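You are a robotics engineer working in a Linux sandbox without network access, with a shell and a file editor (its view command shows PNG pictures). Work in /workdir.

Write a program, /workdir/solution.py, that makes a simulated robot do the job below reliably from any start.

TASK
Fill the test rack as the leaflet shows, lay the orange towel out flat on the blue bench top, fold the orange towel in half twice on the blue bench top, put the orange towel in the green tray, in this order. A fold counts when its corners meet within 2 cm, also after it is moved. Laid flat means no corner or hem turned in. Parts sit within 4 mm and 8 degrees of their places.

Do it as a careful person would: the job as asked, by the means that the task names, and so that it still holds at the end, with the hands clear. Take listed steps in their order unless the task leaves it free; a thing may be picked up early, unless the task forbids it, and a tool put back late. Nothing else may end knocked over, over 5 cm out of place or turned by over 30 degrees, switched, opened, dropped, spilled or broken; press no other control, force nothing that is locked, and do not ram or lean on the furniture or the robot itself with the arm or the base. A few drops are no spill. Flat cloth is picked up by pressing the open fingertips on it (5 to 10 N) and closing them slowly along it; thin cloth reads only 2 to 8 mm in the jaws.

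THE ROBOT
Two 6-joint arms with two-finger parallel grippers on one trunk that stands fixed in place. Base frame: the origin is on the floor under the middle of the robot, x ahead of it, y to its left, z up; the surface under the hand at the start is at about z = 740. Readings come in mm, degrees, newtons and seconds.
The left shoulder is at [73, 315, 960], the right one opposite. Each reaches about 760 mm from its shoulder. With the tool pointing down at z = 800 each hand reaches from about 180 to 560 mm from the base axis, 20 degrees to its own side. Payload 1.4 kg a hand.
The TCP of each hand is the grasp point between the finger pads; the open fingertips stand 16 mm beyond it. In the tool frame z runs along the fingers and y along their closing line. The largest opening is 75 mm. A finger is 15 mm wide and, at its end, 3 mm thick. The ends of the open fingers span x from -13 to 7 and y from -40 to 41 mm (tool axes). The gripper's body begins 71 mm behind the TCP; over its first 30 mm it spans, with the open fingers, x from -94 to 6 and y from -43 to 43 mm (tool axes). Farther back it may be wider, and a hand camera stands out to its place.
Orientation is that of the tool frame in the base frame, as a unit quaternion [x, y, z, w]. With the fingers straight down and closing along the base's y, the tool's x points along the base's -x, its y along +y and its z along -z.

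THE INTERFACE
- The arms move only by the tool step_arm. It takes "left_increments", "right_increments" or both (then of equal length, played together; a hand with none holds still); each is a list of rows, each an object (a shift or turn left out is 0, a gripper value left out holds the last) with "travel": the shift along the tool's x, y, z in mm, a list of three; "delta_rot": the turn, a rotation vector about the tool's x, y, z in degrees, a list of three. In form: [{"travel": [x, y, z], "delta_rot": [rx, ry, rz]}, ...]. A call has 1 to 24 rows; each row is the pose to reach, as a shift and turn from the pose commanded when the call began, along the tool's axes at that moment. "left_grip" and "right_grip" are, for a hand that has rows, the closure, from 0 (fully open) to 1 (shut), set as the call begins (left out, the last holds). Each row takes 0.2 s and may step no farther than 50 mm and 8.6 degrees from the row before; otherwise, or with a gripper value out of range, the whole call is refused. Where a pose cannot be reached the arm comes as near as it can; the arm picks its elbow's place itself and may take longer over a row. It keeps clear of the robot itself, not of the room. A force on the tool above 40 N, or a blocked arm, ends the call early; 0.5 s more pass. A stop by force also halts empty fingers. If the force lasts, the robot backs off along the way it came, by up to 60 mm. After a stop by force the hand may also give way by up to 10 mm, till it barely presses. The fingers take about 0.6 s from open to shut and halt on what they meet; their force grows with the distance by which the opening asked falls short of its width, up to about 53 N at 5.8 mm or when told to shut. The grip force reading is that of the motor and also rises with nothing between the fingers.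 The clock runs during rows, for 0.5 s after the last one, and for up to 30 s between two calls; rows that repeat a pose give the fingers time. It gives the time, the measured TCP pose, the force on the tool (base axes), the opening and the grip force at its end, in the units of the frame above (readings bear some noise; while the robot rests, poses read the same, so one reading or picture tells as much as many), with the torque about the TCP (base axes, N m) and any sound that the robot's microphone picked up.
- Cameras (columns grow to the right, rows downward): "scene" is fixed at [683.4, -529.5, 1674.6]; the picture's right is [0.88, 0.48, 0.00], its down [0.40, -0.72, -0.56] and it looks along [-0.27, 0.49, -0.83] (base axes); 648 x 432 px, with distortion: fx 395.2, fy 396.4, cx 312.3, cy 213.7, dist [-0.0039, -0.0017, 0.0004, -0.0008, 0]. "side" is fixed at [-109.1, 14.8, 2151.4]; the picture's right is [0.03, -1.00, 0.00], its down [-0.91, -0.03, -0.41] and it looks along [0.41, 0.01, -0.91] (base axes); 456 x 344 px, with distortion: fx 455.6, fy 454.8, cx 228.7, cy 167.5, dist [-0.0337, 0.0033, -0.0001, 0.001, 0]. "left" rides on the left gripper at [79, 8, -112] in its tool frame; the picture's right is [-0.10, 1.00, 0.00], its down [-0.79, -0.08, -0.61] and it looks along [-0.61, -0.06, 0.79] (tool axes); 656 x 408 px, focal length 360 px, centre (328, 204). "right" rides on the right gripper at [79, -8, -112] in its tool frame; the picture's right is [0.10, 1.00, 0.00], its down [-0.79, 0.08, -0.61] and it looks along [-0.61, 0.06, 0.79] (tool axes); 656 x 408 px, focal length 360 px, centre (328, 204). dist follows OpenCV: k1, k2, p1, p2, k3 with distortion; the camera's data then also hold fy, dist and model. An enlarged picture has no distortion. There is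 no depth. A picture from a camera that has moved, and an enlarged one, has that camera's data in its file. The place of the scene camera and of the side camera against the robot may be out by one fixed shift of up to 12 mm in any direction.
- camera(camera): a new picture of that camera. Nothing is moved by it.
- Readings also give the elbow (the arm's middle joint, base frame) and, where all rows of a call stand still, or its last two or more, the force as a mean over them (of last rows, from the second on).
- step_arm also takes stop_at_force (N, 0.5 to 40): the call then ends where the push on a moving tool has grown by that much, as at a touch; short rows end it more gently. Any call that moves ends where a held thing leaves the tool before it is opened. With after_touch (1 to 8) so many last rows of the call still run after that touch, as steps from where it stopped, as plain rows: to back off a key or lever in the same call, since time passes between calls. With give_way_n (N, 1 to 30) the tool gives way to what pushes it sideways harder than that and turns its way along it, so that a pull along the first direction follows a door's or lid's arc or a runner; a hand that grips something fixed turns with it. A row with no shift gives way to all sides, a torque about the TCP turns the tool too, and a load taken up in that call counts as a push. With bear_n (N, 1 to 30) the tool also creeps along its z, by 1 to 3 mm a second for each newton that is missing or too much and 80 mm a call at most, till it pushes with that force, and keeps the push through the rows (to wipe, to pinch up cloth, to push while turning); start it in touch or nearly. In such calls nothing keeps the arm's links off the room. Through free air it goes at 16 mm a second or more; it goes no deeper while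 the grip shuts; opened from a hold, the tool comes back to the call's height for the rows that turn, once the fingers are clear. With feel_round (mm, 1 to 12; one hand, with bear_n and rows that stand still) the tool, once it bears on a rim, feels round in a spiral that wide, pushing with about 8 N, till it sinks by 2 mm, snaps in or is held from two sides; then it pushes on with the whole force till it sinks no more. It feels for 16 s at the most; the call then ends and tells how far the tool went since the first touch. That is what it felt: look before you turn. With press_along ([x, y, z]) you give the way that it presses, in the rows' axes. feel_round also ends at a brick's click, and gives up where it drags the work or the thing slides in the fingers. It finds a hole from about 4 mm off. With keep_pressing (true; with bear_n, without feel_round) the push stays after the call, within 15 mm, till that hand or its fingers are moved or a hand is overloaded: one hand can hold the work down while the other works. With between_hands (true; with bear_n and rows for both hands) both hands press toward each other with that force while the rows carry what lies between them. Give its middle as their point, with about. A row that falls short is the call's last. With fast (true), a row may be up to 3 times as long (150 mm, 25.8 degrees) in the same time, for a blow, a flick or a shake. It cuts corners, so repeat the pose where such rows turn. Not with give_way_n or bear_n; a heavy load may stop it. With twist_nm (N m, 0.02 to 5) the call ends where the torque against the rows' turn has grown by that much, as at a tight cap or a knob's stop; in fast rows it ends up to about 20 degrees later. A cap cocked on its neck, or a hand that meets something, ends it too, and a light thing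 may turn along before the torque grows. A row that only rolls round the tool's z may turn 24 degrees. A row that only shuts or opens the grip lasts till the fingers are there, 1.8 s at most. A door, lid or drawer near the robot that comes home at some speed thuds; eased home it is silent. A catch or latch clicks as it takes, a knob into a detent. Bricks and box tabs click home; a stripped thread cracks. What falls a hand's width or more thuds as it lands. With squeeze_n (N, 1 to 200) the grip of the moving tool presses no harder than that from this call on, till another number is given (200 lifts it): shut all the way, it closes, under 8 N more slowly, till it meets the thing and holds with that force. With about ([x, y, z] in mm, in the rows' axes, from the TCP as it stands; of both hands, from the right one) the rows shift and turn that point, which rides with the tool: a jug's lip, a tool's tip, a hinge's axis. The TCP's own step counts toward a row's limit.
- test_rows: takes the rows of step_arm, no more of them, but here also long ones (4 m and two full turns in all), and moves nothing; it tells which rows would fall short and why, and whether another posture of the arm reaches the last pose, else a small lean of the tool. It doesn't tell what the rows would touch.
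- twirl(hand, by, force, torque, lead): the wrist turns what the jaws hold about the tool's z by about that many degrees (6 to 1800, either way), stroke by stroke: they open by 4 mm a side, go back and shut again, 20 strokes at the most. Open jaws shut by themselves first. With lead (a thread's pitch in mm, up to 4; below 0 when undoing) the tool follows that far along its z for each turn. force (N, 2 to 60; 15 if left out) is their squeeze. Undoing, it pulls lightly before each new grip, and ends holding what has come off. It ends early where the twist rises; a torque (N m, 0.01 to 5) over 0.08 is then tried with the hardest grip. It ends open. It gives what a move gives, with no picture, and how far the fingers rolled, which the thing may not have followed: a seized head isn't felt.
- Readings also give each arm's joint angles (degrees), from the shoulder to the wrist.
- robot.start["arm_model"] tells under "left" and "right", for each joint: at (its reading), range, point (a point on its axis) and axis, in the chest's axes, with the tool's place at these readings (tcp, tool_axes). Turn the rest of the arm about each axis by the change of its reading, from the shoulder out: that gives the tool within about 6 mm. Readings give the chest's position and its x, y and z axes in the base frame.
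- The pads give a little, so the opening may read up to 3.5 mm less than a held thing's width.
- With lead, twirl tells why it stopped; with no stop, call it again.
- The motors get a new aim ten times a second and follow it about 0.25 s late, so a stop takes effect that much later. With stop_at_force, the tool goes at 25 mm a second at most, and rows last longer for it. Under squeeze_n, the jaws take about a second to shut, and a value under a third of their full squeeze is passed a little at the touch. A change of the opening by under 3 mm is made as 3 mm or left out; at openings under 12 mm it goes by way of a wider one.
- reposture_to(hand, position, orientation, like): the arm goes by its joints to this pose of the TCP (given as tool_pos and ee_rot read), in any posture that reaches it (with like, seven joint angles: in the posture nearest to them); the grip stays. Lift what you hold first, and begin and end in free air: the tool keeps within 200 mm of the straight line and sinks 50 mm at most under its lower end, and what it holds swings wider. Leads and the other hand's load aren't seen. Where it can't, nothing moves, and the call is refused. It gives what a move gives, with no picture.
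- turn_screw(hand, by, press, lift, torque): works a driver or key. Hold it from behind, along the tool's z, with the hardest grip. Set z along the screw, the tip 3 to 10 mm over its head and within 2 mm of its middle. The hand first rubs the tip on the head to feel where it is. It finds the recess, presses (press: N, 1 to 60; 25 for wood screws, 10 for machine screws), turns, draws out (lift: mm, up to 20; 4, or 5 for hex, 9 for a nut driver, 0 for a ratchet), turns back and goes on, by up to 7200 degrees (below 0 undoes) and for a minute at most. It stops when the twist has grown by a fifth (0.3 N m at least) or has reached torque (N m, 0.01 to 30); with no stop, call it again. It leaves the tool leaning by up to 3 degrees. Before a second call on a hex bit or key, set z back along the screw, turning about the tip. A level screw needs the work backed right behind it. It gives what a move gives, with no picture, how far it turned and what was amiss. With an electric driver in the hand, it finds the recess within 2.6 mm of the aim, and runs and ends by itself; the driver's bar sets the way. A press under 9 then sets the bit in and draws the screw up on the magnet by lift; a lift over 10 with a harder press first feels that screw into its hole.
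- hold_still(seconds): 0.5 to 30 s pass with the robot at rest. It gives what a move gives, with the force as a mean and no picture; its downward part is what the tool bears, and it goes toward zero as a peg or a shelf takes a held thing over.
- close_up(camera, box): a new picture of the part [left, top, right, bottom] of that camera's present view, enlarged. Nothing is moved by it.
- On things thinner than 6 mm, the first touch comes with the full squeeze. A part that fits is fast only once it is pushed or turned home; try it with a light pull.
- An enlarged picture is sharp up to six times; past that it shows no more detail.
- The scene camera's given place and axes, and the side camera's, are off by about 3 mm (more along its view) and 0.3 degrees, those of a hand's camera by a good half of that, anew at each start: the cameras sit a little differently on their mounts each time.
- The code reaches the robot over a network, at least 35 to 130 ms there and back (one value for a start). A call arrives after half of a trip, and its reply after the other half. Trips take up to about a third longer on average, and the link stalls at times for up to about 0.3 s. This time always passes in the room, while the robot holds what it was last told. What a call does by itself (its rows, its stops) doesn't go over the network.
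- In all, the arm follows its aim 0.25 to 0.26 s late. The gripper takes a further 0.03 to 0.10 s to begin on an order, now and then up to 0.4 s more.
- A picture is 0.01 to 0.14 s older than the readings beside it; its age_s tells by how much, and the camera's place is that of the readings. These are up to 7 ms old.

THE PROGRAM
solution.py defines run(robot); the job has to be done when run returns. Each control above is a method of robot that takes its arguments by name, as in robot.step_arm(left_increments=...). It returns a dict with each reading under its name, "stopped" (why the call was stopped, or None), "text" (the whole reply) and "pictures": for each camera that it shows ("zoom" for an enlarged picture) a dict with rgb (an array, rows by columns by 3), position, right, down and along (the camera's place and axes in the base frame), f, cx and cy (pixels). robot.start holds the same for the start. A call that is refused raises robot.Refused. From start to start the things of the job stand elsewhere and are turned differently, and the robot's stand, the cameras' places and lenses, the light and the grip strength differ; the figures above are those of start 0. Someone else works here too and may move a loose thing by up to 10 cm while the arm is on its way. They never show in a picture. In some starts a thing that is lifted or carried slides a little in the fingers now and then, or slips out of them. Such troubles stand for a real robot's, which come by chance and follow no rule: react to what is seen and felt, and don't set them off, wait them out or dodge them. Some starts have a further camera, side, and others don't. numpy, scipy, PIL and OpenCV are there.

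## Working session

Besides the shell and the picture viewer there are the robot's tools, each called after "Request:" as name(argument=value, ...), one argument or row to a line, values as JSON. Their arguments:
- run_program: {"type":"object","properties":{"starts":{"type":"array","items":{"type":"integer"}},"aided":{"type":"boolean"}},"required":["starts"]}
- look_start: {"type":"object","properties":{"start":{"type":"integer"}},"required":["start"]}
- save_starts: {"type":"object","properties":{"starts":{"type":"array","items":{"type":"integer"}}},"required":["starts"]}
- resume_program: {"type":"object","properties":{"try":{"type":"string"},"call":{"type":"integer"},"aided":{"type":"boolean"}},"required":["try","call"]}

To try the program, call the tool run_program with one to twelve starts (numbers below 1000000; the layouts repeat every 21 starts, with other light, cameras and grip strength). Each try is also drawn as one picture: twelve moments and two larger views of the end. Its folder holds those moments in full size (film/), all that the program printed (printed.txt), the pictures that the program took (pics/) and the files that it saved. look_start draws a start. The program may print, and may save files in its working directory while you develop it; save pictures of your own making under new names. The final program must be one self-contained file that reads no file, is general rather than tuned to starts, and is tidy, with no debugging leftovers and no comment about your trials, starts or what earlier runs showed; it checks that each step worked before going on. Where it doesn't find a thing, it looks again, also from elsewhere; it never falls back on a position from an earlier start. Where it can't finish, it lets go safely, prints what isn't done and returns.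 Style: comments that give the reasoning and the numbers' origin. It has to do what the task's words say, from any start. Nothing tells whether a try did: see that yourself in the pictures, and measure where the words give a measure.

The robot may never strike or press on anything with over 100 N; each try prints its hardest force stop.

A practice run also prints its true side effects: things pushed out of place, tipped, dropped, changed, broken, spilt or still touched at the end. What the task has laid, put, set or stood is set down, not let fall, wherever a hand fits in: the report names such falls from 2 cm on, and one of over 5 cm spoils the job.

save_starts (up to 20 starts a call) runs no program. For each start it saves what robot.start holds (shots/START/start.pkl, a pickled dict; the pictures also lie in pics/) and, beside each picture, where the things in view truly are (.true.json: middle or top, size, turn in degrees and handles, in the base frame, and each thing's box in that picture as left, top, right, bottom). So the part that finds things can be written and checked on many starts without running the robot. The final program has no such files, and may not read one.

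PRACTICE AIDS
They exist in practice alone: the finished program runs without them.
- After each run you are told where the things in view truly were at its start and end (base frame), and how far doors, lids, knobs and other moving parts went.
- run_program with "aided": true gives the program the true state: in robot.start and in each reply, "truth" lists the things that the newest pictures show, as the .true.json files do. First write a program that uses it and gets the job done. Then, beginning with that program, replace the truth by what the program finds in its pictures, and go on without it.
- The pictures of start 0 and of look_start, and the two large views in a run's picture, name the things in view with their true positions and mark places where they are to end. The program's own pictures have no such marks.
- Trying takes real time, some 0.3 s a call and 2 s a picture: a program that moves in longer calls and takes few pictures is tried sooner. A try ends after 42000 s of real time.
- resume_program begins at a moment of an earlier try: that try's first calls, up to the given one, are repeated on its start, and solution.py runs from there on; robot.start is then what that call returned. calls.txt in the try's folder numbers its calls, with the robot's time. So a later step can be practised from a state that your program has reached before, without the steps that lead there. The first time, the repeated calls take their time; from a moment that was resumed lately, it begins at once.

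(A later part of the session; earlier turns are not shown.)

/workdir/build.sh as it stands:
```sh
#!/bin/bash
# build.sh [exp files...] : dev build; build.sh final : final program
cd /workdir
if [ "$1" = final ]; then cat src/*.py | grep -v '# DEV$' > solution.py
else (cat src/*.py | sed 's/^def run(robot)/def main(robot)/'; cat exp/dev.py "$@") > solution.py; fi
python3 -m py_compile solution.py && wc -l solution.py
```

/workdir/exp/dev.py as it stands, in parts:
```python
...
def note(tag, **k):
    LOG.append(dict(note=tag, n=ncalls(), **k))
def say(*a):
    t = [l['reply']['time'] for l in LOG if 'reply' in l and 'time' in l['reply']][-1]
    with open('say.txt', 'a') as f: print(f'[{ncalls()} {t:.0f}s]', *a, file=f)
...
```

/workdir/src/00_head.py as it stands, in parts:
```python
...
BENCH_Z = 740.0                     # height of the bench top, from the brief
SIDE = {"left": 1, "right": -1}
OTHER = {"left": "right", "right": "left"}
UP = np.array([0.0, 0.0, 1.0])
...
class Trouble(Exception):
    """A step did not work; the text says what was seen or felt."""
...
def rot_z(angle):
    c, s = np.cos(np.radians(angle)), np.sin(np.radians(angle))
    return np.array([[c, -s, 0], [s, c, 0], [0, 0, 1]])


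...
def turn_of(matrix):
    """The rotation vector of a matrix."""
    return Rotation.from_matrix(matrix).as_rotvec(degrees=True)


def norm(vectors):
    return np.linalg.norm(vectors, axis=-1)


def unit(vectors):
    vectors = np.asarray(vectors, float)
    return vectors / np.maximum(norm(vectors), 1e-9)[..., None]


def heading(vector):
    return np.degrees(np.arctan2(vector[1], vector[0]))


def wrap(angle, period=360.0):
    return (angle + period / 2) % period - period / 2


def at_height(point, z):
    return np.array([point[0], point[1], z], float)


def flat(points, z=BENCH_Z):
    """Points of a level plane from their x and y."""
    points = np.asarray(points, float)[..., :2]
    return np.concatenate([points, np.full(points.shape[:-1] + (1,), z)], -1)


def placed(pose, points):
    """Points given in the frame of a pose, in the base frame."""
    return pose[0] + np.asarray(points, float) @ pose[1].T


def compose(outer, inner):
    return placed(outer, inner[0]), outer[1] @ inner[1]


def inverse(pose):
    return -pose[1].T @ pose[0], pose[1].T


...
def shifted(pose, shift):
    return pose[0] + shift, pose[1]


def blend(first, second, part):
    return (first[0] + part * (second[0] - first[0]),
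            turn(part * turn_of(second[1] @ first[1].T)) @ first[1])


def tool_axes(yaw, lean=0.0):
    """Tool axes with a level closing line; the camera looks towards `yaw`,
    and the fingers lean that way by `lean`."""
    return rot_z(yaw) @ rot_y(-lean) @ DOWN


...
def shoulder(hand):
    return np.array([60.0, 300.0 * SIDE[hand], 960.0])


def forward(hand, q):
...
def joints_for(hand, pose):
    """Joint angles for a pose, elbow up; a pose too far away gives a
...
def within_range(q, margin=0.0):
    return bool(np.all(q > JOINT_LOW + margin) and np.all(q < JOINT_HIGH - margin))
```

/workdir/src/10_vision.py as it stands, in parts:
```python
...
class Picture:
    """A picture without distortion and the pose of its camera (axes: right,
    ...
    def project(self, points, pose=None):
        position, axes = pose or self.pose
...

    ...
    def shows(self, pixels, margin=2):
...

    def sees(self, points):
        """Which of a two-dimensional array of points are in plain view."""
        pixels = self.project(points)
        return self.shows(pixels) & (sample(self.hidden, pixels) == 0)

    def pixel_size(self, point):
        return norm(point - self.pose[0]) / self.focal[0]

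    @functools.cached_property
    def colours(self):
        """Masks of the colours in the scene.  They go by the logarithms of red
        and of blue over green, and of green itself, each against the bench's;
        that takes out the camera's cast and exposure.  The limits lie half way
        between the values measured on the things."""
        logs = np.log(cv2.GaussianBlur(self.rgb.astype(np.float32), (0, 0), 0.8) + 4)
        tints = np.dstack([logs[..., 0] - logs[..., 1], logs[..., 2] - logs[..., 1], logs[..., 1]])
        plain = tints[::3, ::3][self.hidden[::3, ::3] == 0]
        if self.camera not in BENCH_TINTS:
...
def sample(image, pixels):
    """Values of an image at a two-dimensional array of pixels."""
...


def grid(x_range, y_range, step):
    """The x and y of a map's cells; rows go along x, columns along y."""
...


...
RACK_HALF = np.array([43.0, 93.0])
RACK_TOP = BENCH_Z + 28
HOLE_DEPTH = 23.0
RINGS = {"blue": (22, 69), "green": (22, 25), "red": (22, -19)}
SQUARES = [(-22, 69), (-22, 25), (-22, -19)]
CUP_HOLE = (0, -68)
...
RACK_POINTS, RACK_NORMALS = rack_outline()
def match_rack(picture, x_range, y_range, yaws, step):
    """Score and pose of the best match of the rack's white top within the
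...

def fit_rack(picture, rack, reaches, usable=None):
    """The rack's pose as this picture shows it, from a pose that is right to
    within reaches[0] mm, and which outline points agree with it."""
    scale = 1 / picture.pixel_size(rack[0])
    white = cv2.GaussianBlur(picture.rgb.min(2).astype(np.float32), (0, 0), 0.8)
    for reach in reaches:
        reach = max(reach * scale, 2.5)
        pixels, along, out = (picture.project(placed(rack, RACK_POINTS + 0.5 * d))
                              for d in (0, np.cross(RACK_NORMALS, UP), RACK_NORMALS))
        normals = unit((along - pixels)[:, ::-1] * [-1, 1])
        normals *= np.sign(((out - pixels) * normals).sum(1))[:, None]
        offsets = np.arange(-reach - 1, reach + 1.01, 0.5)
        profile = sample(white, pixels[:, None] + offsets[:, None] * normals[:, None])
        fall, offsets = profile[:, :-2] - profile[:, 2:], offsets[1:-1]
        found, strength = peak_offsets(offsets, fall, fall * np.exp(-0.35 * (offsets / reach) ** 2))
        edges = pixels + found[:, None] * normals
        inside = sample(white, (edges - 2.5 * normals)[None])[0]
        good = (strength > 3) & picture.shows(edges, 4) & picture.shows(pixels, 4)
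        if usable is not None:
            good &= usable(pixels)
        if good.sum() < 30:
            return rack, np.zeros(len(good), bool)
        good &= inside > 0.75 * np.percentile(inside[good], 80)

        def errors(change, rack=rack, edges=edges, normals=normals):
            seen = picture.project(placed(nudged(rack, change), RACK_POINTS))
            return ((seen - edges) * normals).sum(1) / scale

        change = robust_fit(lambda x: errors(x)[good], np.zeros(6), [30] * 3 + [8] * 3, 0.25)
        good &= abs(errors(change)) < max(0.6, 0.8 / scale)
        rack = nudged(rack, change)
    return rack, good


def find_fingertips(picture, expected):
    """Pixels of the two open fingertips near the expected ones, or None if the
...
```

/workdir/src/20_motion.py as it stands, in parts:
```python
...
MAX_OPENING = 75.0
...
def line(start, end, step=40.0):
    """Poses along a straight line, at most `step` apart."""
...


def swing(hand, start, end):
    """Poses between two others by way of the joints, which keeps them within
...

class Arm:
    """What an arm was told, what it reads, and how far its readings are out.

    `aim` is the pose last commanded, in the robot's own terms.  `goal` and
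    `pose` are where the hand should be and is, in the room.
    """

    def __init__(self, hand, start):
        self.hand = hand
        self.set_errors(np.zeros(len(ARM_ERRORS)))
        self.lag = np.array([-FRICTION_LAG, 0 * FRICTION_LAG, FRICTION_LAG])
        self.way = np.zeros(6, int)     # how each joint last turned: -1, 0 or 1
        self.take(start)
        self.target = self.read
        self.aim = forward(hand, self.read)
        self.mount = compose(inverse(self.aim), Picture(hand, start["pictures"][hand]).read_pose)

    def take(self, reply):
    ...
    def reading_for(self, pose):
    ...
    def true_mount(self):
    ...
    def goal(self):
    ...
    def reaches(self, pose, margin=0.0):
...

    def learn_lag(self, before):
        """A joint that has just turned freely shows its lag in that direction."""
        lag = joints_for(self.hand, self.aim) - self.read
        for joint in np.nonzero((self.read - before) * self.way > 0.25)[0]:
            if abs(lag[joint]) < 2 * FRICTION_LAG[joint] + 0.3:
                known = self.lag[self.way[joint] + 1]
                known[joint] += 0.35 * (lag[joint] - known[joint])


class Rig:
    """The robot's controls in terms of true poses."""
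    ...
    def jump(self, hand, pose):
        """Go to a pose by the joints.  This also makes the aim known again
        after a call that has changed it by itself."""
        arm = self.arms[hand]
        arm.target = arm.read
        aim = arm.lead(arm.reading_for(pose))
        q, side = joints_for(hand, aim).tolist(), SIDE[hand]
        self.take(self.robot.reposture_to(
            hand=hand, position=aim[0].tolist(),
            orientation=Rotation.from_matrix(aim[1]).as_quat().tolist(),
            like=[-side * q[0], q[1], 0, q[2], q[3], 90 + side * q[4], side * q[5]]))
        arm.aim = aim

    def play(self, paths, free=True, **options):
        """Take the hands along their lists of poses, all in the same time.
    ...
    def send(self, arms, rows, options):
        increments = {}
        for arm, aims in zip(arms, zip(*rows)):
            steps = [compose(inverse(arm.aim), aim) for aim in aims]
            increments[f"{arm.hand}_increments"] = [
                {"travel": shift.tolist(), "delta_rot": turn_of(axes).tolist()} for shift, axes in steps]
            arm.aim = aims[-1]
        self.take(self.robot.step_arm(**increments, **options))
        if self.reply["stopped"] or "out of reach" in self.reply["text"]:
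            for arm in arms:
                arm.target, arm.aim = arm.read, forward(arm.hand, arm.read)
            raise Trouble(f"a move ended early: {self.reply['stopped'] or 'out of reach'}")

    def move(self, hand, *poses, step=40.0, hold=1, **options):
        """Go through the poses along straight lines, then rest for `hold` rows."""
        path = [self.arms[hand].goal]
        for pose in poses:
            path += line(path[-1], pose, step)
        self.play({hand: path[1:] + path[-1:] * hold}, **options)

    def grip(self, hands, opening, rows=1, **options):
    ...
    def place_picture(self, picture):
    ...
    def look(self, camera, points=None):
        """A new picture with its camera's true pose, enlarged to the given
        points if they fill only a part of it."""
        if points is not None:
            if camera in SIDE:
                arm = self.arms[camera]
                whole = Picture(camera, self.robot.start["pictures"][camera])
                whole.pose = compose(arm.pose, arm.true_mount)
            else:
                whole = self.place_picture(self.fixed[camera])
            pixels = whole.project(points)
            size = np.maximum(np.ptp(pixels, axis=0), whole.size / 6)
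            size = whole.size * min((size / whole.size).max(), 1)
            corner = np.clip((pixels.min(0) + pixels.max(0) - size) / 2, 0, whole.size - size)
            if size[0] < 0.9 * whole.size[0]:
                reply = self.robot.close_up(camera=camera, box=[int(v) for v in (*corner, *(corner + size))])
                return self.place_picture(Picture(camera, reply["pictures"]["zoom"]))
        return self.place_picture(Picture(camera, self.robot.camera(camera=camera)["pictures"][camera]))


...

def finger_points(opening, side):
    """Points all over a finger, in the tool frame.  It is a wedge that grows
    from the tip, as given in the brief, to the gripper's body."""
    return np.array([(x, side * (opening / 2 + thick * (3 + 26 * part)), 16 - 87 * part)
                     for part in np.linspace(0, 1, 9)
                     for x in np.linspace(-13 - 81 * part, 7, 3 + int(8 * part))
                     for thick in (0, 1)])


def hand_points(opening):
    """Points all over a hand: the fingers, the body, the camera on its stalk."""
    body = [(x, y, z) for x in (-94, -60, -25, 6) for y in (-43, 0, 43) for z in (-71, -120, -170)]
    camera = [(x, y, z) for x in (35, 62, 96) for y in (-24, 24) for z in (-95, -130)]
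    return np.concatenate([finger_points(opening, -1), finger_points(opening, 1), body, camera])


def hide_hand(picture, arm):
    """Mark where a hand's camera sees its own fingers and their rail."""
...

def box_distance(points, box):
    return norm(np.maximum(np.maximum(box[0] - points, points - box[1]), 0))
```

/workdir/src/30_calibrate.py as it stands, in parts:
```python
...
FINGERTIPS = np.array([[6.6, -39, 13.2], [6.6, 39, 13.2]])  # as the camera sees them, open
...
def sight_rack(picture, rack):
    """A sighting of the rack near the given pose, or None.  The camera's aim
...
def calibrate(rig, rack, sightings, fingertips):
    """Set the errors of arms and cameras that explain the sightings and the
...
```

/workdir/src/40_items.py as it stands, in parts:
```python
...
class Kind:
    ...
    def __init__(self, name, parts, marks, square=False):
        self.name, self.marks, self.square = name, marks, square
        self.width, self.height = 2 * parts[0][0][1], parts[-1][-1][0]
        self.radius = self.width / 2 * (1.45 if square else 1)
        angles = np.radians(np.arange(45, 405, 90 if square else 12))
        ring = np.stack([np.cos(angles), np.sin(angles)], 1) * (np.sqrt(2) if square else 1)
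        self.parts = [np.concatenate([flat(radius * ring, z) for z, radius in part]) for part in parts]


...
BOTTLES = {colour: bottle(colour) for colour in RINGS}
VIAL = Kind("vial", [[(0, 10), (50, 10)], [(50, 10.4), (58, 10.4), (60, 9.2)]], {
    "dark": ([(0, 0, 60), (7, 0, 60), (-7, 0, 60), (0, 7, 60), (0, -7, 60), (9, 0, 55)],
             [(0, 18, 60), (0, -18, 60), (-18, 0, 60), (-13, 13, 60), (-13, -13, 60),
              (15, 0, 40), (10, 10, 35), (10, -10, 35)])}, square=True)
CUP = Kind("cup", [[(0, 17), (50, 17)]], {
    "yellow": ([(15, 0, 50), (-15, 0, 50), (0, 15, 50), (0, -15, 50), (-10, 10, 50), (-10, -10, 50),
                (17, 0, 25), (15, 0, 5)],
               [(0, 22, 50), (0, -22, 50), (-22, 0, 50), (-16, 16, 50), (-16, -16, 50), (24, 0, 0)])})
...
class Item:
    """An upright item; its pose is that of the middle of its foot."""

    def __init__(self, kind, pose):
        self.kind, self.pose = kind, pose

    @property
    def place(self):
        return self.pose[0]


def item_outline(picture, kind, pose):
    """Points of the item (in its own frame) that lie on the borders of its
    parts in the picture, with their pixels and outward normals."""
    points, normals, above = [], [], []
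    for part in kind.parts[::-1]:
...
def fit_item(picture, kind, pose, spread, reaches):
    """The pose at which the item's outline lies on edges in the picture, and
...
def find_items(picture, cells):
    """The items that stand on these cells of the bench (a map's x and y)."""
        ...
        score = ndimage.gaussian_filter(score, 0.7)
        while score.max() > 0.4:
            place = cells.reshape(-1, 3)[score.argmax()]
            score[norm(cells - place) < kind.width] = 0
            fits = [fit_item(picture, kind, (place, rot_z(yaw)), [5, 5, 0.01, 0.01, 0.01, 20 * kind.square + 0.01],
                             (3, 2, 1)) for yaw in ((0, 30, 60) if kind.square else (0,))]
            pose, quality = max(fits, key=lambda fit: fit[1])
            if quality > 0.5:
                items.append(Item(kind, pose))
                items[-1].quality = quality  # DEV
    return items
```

```bash
cd /workdir; python3 - <<'E'
s=open('src/20_motion.py').read()
a=s.index('CHEST = '); b=s.index('def finger_points')
s=s[:a]+'''# The robot's own parts, as far as test_rows keeps the hands off them.
CHEST = np.array([[-75, -445, 815], [160, 445, 860]])   # the plate that carries the arms
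SHOULDER_RADIUS, SHOULDER_TOP = 70.0, 1040.0


'''+s[b:]
s=s.replace('''def hand_points(opening):''','''@functools.cache
def hand_points(opening):''')
s=s.replace('''def box_distance(points, box):
    return norm(np.maximum(np.maximum(box[0] - points, points - box[1]), 0))
''','''def box_distance(points, box):
    return norm(np.maximum(np.maximum(box[0] - points, points - box[1]), 0))


def column_distance(points, radius, top, square=False):
    """Distance to an upright column whose axis passes through the origin."""
    beside = np.maximum(abs(points[:, :2]) - radius, 0) if square else points[:, :2]
    beside = np.maximum(norm(beside) - (0 if square else radius), 0)
    return np.hypot(beside, np.maximum(points[:, 2] - top, 0))


def body_distance(hand, points):
    return np.minimum(box_distance(points, CHEST), column_distance(
        points - flat(shoulder(hand), 0), SHOULDER_RADIUS, SHOULDER_TOP))
''')
s=s.replace('''class Arm:''','''def eased(path):
    """The path with its last step slowed.  A sudden stop throws the soft
    joints on by a few millimetres, and friction holds them there."""
    return path[:-1] + [blend(path[-2], path[-1], part) for part in (0.5, 0.8, 0.95, 1, 1)]


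class Arm:''',1)
s=s.replace('''    def move(self, hand, *poses, step=40.0, hold=1, **options):
        """Go through the poses along straight lines, then rest for `hold` rows."""
        path = [self.arms[hand].goal]
        for pose in poses:
            path += line(path[-1], pose, step)
        self.play({hand: path[1:] + path[-1:] * hold}, **options)
''','''    def move(self, hand, *poses, step=40.0, **options):
        """Go through the poses along straight lines."""
        path = [self.arms[hand].goal]
        for pose in poses:
            path += line(path[-1], pose, step)
        self.play({hand: eased(path)[1:]}, **options)
''')
s=s.replace('''        self.mount = compose(inverse(self.aim), Picture(hand, start["pictures"][hand]).read_pose)
''','''        self.view = Picture(hand, start["pictures"][hand])      # stands for any whole picture
        self.mount = compose(inverse(self.aim), self.view.read_pose)
        hide_hand(self.view, self)
''')
s=s.replace('''                arm = self.arms[camera]
                whole = Picture(camera, self.robot.start["pictures"][camera])
                whole.pose = compose(arm.pose, arm.true_mount)
''','''                arm = self.arms[camera]
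                whole, arm.view.pose = arm.view, compose(arm.pose, arm.true_mount)
''')
s=s.replace('''    def learn_lag(self''','''    def rebase(self):
        """Count the next move from where the joints are, not where they should be."""
        self.target, self.way = self.read, 0 * self.way

    def learn_lag(self''')
s=s.replace("        arm.target = arm.read\n        aim = arm.lead","        arm.rebase()\n        aim = arm.lead")
open('src/20_motion.py','w').write(s)
s=open('src/10_vision.py').read()
s=s.replace("def fit_rack(picture, rack, reaches, usable=None):","def fit_rack(picture, rack, reaches, spread=(30, 30, 30, 8, 8, 8)):")
s=s.replace('''        good = (strength > 3) & picture.shows(edges, 4) & picture.shows(pixels, 4)
        if usable is not None:
            good &= usable(pixels)
''','''        good = (strength > 3) & picture.shows(edges, 4) & picture.sees(placed(rack, [RACK_POINTS]))[0]
''').replace("np.zeros(6), [30] * 3 + [8] * 3, 0.25)","np.zeros(6), spread, 0.25)")
open('src/10_vision.py','w').write(s)
s=open('src/40_items.py').read()
s=s.replace('''        self.radius = self.width / 2 * (1.45 if square else 1)
''','''        self.columns = [(part[0][1], part[-1][0]) for part in parts]
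''')
s=s.replace('''        return self.pose[0]

''','''        return self.pose[0]

    def distance(self, points):
        local = placed(inverse(self.pose), points)
        return np.min([column_distance(local, *column, self.kind.square) for column in self.kind.columns], 0)

''',1)
open('src/40_items.py','w').write(s)
E
cat > src/50_bench.py <<'E'
# ---------------------------------------------------------------- the bench

CELL = 5.0
CELLS = grid((100, 1100), (-750, 950), CELL)    # the map covers more than the arms reach
PARKED = {hand: (np.array([230.0, 560 * side, 1000]), tool_axes(55 * side)) for hand, side in SIDE.items()}
RACK_BOX = np.array([[*-RACK_HALF, BENCH_Z - RACK_TOP], [*RACK_HALF, 0]])
RACK_CORNERS = flat(RACK_HALF * [(-1, -1), (-1, 1), (1, 1), (1, -1)], 0)
TRAY_TOP = BENCH_Z + 30
LEAFLET_TOP = BENCH_Z + 270


def cell_of(points):
    index = np.rint((np.asarray(points)[..., :2] - CELLS[0, 0]) / CELL).astype(int)
    return tuple(np.moveaxis(np.clip(index, 0, np.array(CELLS.shape[:2]) - 1), -1, 0))


def largest_patch(mask):
    labels, count = ndimage.label(mask)
    return labels == np.bincount(labels.ravel(), minlength=2)[1:].argmax() + 1


def on_map(picture, colour, z=BENCH_Z):
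    """The cells at which a picture shows this colour, at the height z."""
    points = flat(CELLS, z)
    return (sample(picture.colours[colour], picture.project(points)) > 0.5) & picture.sees(points)


@functools.cache
def viewpoints(hand):
    """Poses above the bench from which a hand may look at it."""
    poses = [(at_height(shoulder(hand) + radius * rot_z(swing_angle)[:, 0], z), tool_axes(swing_angle + roll, lean))
             for swing_angle in SIDE[hand] * np.arange(-70, 51, 12) for radius in (230, 300, 370, 440, 510)
             for z in (900, 960, 1020, 1090) for roll in range(-90, 91, 30) for lean in (0, 15, 30, 45)]
    poses = [pose for pose in poses if within_range(joints_for(hand, pose), 6) and joints_for(hand, pose)[1] > -25]
    return np.array([pose[0] for pose in poses]), np.array([pose[1] for pose in poses])


class Bench:
    """What is known of the things on the bench, and moves that keep off them."""

    def __init__(self, rig):
        self.rig = rig
        self.rack = None
        self.items = []         # standing loose
        self.racked = []        # with their poses in the rack's frame
        self.tray = None        # as a box
        # Until the far part of the bench has been seen, it counts as taken.
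        self.leaflet = np.array([[570, -900, BENCH_Z], [1200, 900, LEAFLET_TOP]])
        self.blue, self.paper, self.green, self.towel = np.zeros((4,) + CELLS.shape[:2], bool)

    # -- looking

    @property
    def top(self):
        """The cells of the bench top: the hull of the blue that has been seen."""
        cells = np.argwhere(largest_patch(ndimage.binary_opening(self.blue, iterations=3)))
        top = np.zeros(self.blue.shape, np.uint8)
        return cv2.fillConvexPoly(top, cv2.convexHull(np.int32(cells[:, ::-1])), 1) > 0

    def note_furniture(self, picture):
        """Add a picture to the maps of the bench, the tray and the leaflet."""
        self.blue |= on_map(picture, "bench")
        self.green |= on_map(picture, "green", BENCH_Z + 3) & on_map(picture, "green", TRAY_TOP - 3)
        self.towel = (self.towel | on_map(picture, "orange")) & ~on_map(picture, "bench")
        if picture.camera in SIDE:      # the hands see the leaflet's foot from the front
            self.paper |= ndimage.binary_opening(on_map(picture, "white"), iterations=2)
        if self.green.sum() * CELL ** 2 > 10000:
            cells = CELLS[largest_patch(self.green)]
            self.tray = np.array([flat(cells.min(0) - CELL), flat(cells.max(0) + CELL, TRAY_TOP)])

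    def place_leaflet(self):
        behind_rack = CELLS[..., 0] > self.rack[0][0] + RACK_HALF[1] + 60
        cells = CELLS[ndimage.binary_opening(self.paper & ~self.blue & behind_rack & self.top, iterations=2)]
        if len(cells):
            foot = cells[cells[:, 0] < cells[:, 0].min() + 120]
            self.leaflet = np.array([flat(foot.min(0) - [10, 30]), [1200, foot[:, 1].max() + 30, LEAFLET_TOP]])

    def note_items(self, picture):
        """Bring the list of loose items up to date; returns those in this picture."""
        near = (norm(flat(CELLS) - picture.pose[0]) < 2.0 * (picture.pose[0][2] - BENCH_Z)) & picture.sees(flat(CELLS, 775))
        near &= ndimage.binary_dilation(self.top, iterations=2)
        if not near.any():
            return []
        found = find_items(picture, grid(*zip(CELLS[near].min(0), CELLS[near].max(0) + CELL), 2.5))
        found = [item for item in found if near[cell_of(item.place)]
                 and box_distance(placed(inverse(self.rack), item.place), RACK_BOX) > 5]

        def stale(old):
            axis = old.place + np.outer([0.5, 0.9], old.kind.height * UP)
            gone = (sample(picture.colours["bench"], picture.project([axis])) > 0.5) & picture.sees(axis[None])
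            return gone.all() or any(norm(new.place - old.place) < 18 or old.kind is new.kind is not VIAL
                                     for new in found)

        self.items = [old for old in self.items if not stale(old)] + found
        return found

    def views(self, hand, points, farthest, flattest):
        """For each of the hand's viewpoints, which of the points it shows from
        no farther than `farthest` and no flatter than the angle `flattest`."""
        arm, (places, axes) = self.rig.arms[hand], viewpoints(hand)
        rays = points - (places + axes @ arm.true_mount[0])[:, None]
        pixels = arm.view.project(rays @ (axes @ arm.true_mount[1]), (np.zeros(3), np.eye(3)))
        return (arm.view.shows(pixels, 15) & (sample(arm.view.hidden, pixels) == 0) & (norm(rays) < farthest)
                & (-unit(rays)[..., 2] > np.sin(np.radians(flattest))))

    def go_to_view(self, hand, scores):
        """Go to the best of the hand's viewpoints that is clear; returns its number."""
        places, axes = viewpoints(hand)
        for best in np.argsort(-scores)[:min(400, (scores > 0).sum())]:
            pose = places[best], axes[best]
            if self.rig.arms[hand].reaches(pose, 2) and self.room(hand, pose) > 35:
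                self.travel(hand, pose, opening=MAX_OPENING)
                return best
        return None

    def survey(self, hand, done):
        """Look over the part of the bench within the hand's reach, view by
        view, until done() or all has been seen."""
        within = (norm(CELLS - shoulder(hand)[:2]) < 640) & (CELLS[..., 1] * SIDE[hand] > -60)
        points = flat(CELLS[::6, ::6][(self.top & within)[::6, ::6]], BENCH_Z + 30)
        seen, wanted = self.views(hand, points, 560, 42), np.ones(len(points))
        for _ in range(8):
            distance = norm(viewpoints(hand)[0] - self.rig.arms[hand].goal[0])
            best = self.go_to_view(hand, seen @ wanted - 1.5 - distance / 100)
            if best is None:
                return
            picture = self.rig.look(hand)
            note("survey")  # DEV
            self.note_furniture(picture)
            self.note_items(picture)
            if done():
                return
            wanted[seen[best]] *= 0.15      # a thing at the picture's border may have been missed

    # -- moving

    def distance(self, points, skip=None):
        """How near the points come to the things on the bench."""
        near = [box_distance(points, self.leaflet)]
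        if self.tray is not None:
            near.append(box_distance(points, self.tray))
        if self.rack is not None:
            in_rack = placed(inverse(self.rack), points)
            near += [box_distance(in_rack, RACK_BOX) + 15] + [item.distance(in_rack) for item in self.racked]
        near += [item.distance(points) for item in self.items
                 if item is not skip and norm(item.place[:2] - points[0, :2]) < 250]
        return np.min(near)

    def room(self, hand, pose, opening=MAX_OPENING, skip=None):
        """The hand's distance from all that it must not touch.  The robot
        keeps it off its own body by the readings, so these count too."""
        points = hand_points(opening)
        as_read = placed(forward(hand, self.rig.arms[hand].reading_for(pose)), points)
        points = placed(pose, points)
        return min(self.distance(points, skip), points[:, 2].min() - BENCH_Z + 10,
                   body_distance(hand, np.concatenate([points, as_read])).min() - 8)

    def travel(self, hand, goal, load=None, opening=None):
        """Go up, across and down to the goal, as low as keeps the hand and its
        load (points in the tool frame) well clear of things."""
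        arm = self.rig.arms[hand]
        start, width = arm.goal, round(max(arm.width, opening or 0))
        heap = BENCH_Z + 80 * ndimage.binary_dilation(self.towel & self.top, iterations=3) if self.blue.any() else None

        def room(pose):
            points = placed(pose, hand_points(width) if load is None else np.concatenate([load, hand_points(width)]))
            above = np.inf if heap is None else (points[:, 2] - heap[cell_of(points)]).min() + 8
            return min(self.room(hand, pose, width), self.distance(points), above)

        best = -np.inf, None
        for floor in np.arange(min(start[0][2], goal[0][2]), 1031, 15):
            ends = [(at_height(point, max(point[2], floor)), axes) for point, axes in (start, goal)]
            across = [ends[0]] + swing(hand, *ends)
            dense = [blend(a, b, part) for a, b in zip(across, across[1:]) for part in (0.33, 0.67, 1)]
            least = min(map(room, dense)) if all(arm.reaches(pose, -4) for pose in across) else -1
            if least > best[0] + 1:
                best = least, across
            if least > 20:
                break
        path = [start]
        for pose in best[1] + [goal]:
            if norm(pose[0] - path[-1][0]) + norm(turn_of(pose[1] @ path[-1][1].T)) > 0.01:
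                path += line(path[-1], pose, 48)
        grip = {} if opening is None else {f"{hand}_grip": 1 - opening / MAX_OPENING}
        self.rig.play({hand: eased(path)[1:] if len(path) > 1 else path}, **grip)

    def park(self, hand):
        if norm(self.rig.arms[hand].goal[0] - PARKED[hand][0]) > 40:
            self.travel(hand, PARKED[hand])

    # -- getting ready

    def find_rack(self):
        """Look for the rack with the fixed cameras, then with the hands."""
        def pictures():
            yield from map(self.rig.look, self.rig.fixed)
            for hand, y in (("right", -450), ("right", -150), ("left", 150), ("left", 450)):
                self.park(OTHER[hand])
                for lean in (0, 20):
                    self.travel(hand, (np.array([330.0, y, 1020]), tool_axes(0, lean)))
                    yield self.rig.look(hand)

        for picture in pictures():
            _, rack = match_rack(picture, (180, 700), (-650, 650), range(0, 360, 12), 5)
            closer = self.rig.look(picture.camera, placed(rack, RACK_CORNERS * 2))
            for turned in (0, 180):     # from afar its two ends look much alike
                guess = rack[0], rot_z(turned) @ rack[1]
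                score, guess = match_rack(closer, *(rack[0][:2, None] + [-30, 30]),
                                          heading(guess[1][:, 0]) + np.arange(-9, 10, 3), 2.5)
                if score > 0.6:
                    return guess
        raise Trouble("the rack is nowhere to be seen")

    def get_ready(self):
        """Find the rack, calibrate on it and map the bench."""
        rig = self.rig
        for hand in SIDE:
            rig.jump(hand, PARKED[hand])
        self.rack = self.find_rack()
        sightings, fingertips, pictures = [], [], []

        def sight(camera):
            whole = rig.look(camera)
            pictures.append(whole)
            if camera in SIDE:
                tips = find_fingertips(whole, whole.project(FINGERTIPS, rig.arms[camera].mount))
                fingertips.extend([] if tips is None else [(whole, tips)])
            small = whole.pixel_size(self.rack[0]) > 1.2
            sighting = sight_rack(rig.look(camera, placed(self.rack, RACK_CORNERS * [3, 1.8, 0])) if small else whole,
                                  self.rack)
            note("rack", ok=sighting is not None)  # DEV
            if sighting is not None:
                sightings.append(sighting)
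                self.rack = calibrate(rig, self.rack, sightings, fingertips)
            return sighting is not None

        for camera in rig.fixed:
            sight(camera)
        for hand in ("right", "left"):
            self.park(OTHER[hand])
            shown = self.views(hand, placed(self.rack, RACK_CORNERS * 1.1), 680, 27).all(1)
            postures = np.array([joints_for(hand, pose) for pose in zip(*viewpoints(hand))])
            # Postures far apart tell the joints' offsets from each other.
            novelty, count = 1000 - norm(viewpoints(hand)[0] - self.rack[0]), 0
            for _ in range(8):
                best = self.go_to_view(hand, shown * novelty)
                count += best is not None and sight(hand)
                if best is None or count == 4:
                    break
                novelty = np.minimum(novelty, norm((postures - postures[best]) * [1, 1, 1, 1, 1, 0.6]))
            if count < 2:
                raise Trouble(f"the {hand} hand's camera does not make out the rack")
        for picture in pictures + [Picture(hand, rig.robot.start["pictures"][hand]) for hand in SIDE]:
            self.note_furniture(rig.place_picture(picture))


E
cat > src/60_rack.py <<'E'
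# --------------------------------------------------------- filling the rack

GRIP_HEIGHT = 44.0      # the fingertips stay 5 mm above the rack when an item is home
SQUEEZE = 25.0          # firm against the rim of a hole, mild for thin plastic
HOVER = 70.0            # from here the fingertips clear every item


def tool_yaws(item_pose, kind):
    """The yaws at which the jaws can close on an item: any, or square to a vial's faces."""
    return heading(item_pose[1][:, 0]) + np.arange(0, 360, 90) if kind.square else np.arange(-180, 180, 15)


def hover_over(grasp):
    return shifted(grasp, grasp[1][:, 2] * HOVER / grasp[1][2, 2])


def plan_grasp(bench, hand, item, leans):
    """The pose and opening that leave the fingers most room, or None."""
    arm, best = bench.rig.arms[hand], (0, None)
    heap = np.minimum(CELL * ndimage.distance_transform_edt(bench.towel), 75) + BENCH_Z
    for lean in leans:
        for yaw in tool_yaws(item.pose, item.kind):
            grasp = item.place + GRIP_HEIGHT * UP, tool_axes(yaw, lean)
            way_in = [blend(grasp, hover_over(grasp), part) for part in (0, 0.15, 0.4, 1)]
            cost = 0.1 * abs(lean) + 0.01 * norm(turn_of(grasp[1] @ arm.goal[1].T))
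            if 20 - cost < best[0] or not all(arm.reaches(pose, 2) for pose in way_in):
                continue
            for gap in (11, 8, 5):
                opening = item.kind.width + 2 * gap
                room = min(bench.room(hand, pose, opening, item) for pose in way_in)
                points = placed(grasp, hand_points(opening))
                # Brushing the towel does no harm, but pinching it would.
                soft = np.clip((points[:, 2] - heap[cell_of(points)]).min() + 5, 4, 10)
                score = 10 + min(room, gap, soft) - cost
                if room > 1 and score > best[0]:
                    best = score, (grasp, opening)
    return best[1]


def pick(bench, hand, item, leans):
    """Grip an item and lift it a little; returns it with its pose in the tool frame."""
    rig, arm, kind = bench.rig, bench.rig.arms[hand], item.kind
    for _ in range(4):
        plan = plan_grasp(bench, hand, item, leans)
        if plan is None:
            raise Trouble(f"no room to grip the {kind.name}")
        grasp, opening = plan
        if item.camera == hand and norm(hover_over(grasp)[0] - arm.goal[0]) < 20 and norm(
                turn_of(grasp[1] @ arm.goal[1].T)) < 17:
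            break
        bench.travel(hand, hover_over(grasp), opening=MAX_OPENING)
        found = [new for new in bench.note_items(rig.look(hand)) if new.kind is kind]
        note("hover")  # DEV
        if not found:
            raise Trouble(f"the {kind.name} is no longer where it was seen")
        item = min(found, key=lambda new: norm(new.place - item.place))
    rig.move(hand, hover_over(grasp), grasp, step=20, **{f"{hand}_grip": 1 - opening / MAX_OPENING})
    miss = placed(inverse(arm.pose), grasp[0])
    rig.grip([hand], 0, 5, squeeze_n=SQUEEZE)
    say("pick", hand, kind.name, "miss", miss, "w", arm.width, "open", opening, "yaw", round(heading(np.cross(grasp[1][:, 1], UP))))  # DEV
    bench.items.remove(item)
    if not -4 < arm.width - kind.width < 3:
        raise Trouble(f"the jaws read {arm.width} mm on the {kind.name}")
    # The jaws centre the item and square it to themselves.
    held = compose(inverse(arm.pose), item.pose)[0] * [1, 0, 1], grasp[1].T @ rot_z(heading(np.cross(grasp[1][:, 1], UP)))
    rig.move(hand, shifted(grasp, 20 * UP), step=12)
    return Item(kind, held)


def check_held(rig, hand, held, picture=None):
    """Measure how the item sits in the jaws; it may have slid or swung about their closing line."""
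    arm = rig.arms[hand]
    picture = picture or rig.look(hand)
    picture.pose, room_pose = arm.true_mount, picture.pose
    pose, quality = fit_item(picture, held.kind, held.pose, [4, 1, 4, 1, 6, 0.01], (4, 2, 1))
    picture.pose = room_pose
    say("held", hand, held.kind.name, "q", round(quality, 2), "d", pose[0] - held.pose[0], turn_of(pose[1] @ held.pose[1].T))  # DEV
    note("held", kind=held.kind.name, before=held.pose, after=pose, mount=arm.true_mount)  # DEV
    if quality > 0.5:
        held.pose = pose


def holding(held, place, yaw):
    """The tool pose at which the held item stands upright at a place."""
    return compose((place, rot_z(yaw)), inverse(held.pose))


def load_points(held):
    return placed(held.pose, held.kind.parts[0][::3 - 2 * held.kind.square])


def let_go(bench, hand, kind):
    rig = bench.rig
    rig.grip([hand], kind.width + 14, 1)
    rig.move(hand, hover_over(rig.arms[hand].goal), step=25)


def pass_over(bench, held):
    """The left hand stands its item where the right hand can take it."""
    rig, best = bench.rig, (-np.inf, None, None)
    bare = CELL * ndimage.distance_transform_edt(bench.top & ~bench.towel)
    for place in flat(grid((220, 520), (-160, 161), 20)).reshape(-1, 3):
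        space = min(bare[cell_of(place)] + 35, bench.distance(place[None] + 10 * UP), 90)
        score = space - 0.03 * abs(place[1]) - 0.1 * max(norm(place[:2] - shoulder("right")[:2]) - 430, 0)
        if bare[cell_of(place)] < 25 or score < best[0]:
            continue
        if plan_grasp(bench, "right", Item(CUP, (place, np.eye(3))), [0]) is None:
            continue
        for yaw in sorted(range(-120, 31, 15), key=lambda yaw: abs(yaw + 45)):
            pose = holding(held, place, yaw)
            if all(rig.arms["left"].reaches(p, 3) and bench.room("left", p, held.kind.width + 14) > 10
                   for p in (pose, hover_over(pose))):
                best = score, place, yaw
                break
    _, place, yaw = best
    if place is None:
        raise Trouble("no free spot that both hands reach")
    bench.travel("left", holding(held, place + 15 * UP, yaw), load_points(held))
    check_held(rig, "left", held)
    rig.move("left", holding(held, place - 3 * UP, yaw), step=8, free=False)
    stood = compose(rig.arms["left"].pose, held.pose)
    say("stood", place, stood[0] - place)  # DEV
    let_go(bench, "left", held.kind)
    bench.items.append(Item(held.kind, (flat(stood[0]), rot_z(heading(stood[1][:, 0])))))
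    return bench.items[-1]


def insert(bench, held, hole):
    rig, arm, kind = bench.rig, bench.rig.arms["right"], held.kind
    hole = flat(hole, 0)

    def score(yaw):
        poses = [holding(held, placed(bench.rack, hole + z * UP), yaw) for z in (-HOLE_DEPTH, 0, 60)]
        if not all(arm.reaches(pose, 2) for pose in poses):
            return -np.inf
        return min(min(bench.room("right", pose, kind.width + 8) for pose in poses), 12) - 0.02 * abs(wrap(yaw))

    yaw = max(tool_yaws(bench.rack, kind), key=score)
    bench.travel("right", holding(held, placed(bench.rack, hole + 8 * UP), yaw), load_points(held))
    for look in range(3):
        picture = rig.look("right")
        check_held(rig, "right", held, picture)
        rack, good = fit_rack(picture, bench.rack, (5, 2.5, 1.2), (6, 6, 2, 0.4, 0.4, 1))
        foot = placed(inverse(rack), compose(arm.pose, held.pose)[0]) - hole
        say("over", kind.name, "yaw", yaw, "good", good.sum(), "rack", rack[0] - bench.rack[0], "foot", foot, turn_of(rack[1].T @ compose(arm.pose, held.pose)[1]))  # DEV
        if norm(foot[:2]) < 0.8 or look == 2:
            break
        arm.rebase()
        rig.play({"right": [shifted(arm.pose, -foot + (5 - 1.5 * look) * UP)] * 3})
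    start = arm.pose
    top = start[0][2] - foot[2]
    rig.move("right", shifted(arm.goal, -(foot[2] + 12) * UP), step=4, free=False)
    say("down", "depth", round(top - arm.pose[0][2], 1), arm.pose[0] - start[0], "F", arm.force)  # DEV
    if top - arm.pose[0][2] < 5:
        rig.look("right")
        note("rim")  # DEV
        rig.play({"right": [arm.goal] * 3}, False, bear_n=8, feel_round=5)
        say("feel", "depth", round(top - arm.pose[0][2], 1), arm.pose[0] - start[0], [t for t in rig.reply["text"].split("\n") if not t.startswith(("left_", "right_", "chest", "time", "right joints"))])  # DEV
    else:
        rig.move("right", shifted(arm.goal, -(HOLE_DEPTH - 12 + 6) * UP), step=6, free=False)
        say("home", "depth", round(top - arm.pose[0][2], 1), "F", arm.force)  # DEV
    rig.look("right")
    note("home")  # DEV
    rig.grip(["right"], kind.width + 10, 1)
    rig.move("right", shifted(arm.goal, 100 * UP), step=25, free=False)
    rig.jump("right", shifted(start, 80 * UP))
    bench.racked.append(Item(kind, (hole - HOLE_DEPTH * UP, np.eye(3))))


def fill_rack(bench):
    steps = ([(BOTTLES[colour], ring) for colour, ring in RINGS.items()]
             + [(VIAL, square) for square in SQUARES] + [(CUP, CUP_HOLE)])
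    bench.survey("left", lambda: len(bench.items) >= len(steps))
    bench.place_leaflet()
    say("items", [(i.kind.name, i.place[:2].round().tolist()) for i in bench.items], "leaflet", bench.leaflet.ravel(), "tray", bench.tray)  # DEV
    for kind, hole in steps:
        item = min((item for item in bench.items if item.kind is kind), key=lambda item: item.place[1])
        if plan_grasp(bench, "right", item, [0]) is None:
            bench.park("right")
            item = pass_over(bench, pick(bench, "left", item, (0, 10, 20, 30, -12)))
        bench.park("left")
        insert(bench, pick(bench, "right", item, [0]), hole)


E
cat > src/90_run.py <<'E'
def run(robot):
    bench = Bench(Rig(robot))
    bench.get_ready()
    say("rack", bench.rack[0], *[arm.errors for arm in bench.rig.arms.values()])  # DEV
    fill_rack(bench)
    bench.park("right")
E
python3 - <<'E'
s=open('/workdir/src/40_items.py').read()
s=s.replace('''    def __init__(self, kind, pose):
        self.kind, self.pose = kind, pose
''','''    def __init__(self, kind, pose, camera=None):
        self.kind, self.pose, self.camera = kind, pose, camera
''').replace("items.append(Item(kind, pose))","items.append(Item(kind, pose, picture.camera))")
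open('/workdir/src/40_items.py','w').write(s)
s=open('/workdir/src/20_motion.py').read()
s=s.replace('''        if self.reply["stopped"] or "out of reach" in self.reply["text"]:''','''        if (self.reply["stopped"] and "bear_n" not in options) or "out of reach" in self.reply["text"]:''')
open('/workdir/src/20_motion.py','w').write(s)
E
./build.sh
```

```text
1350 solution.py
```

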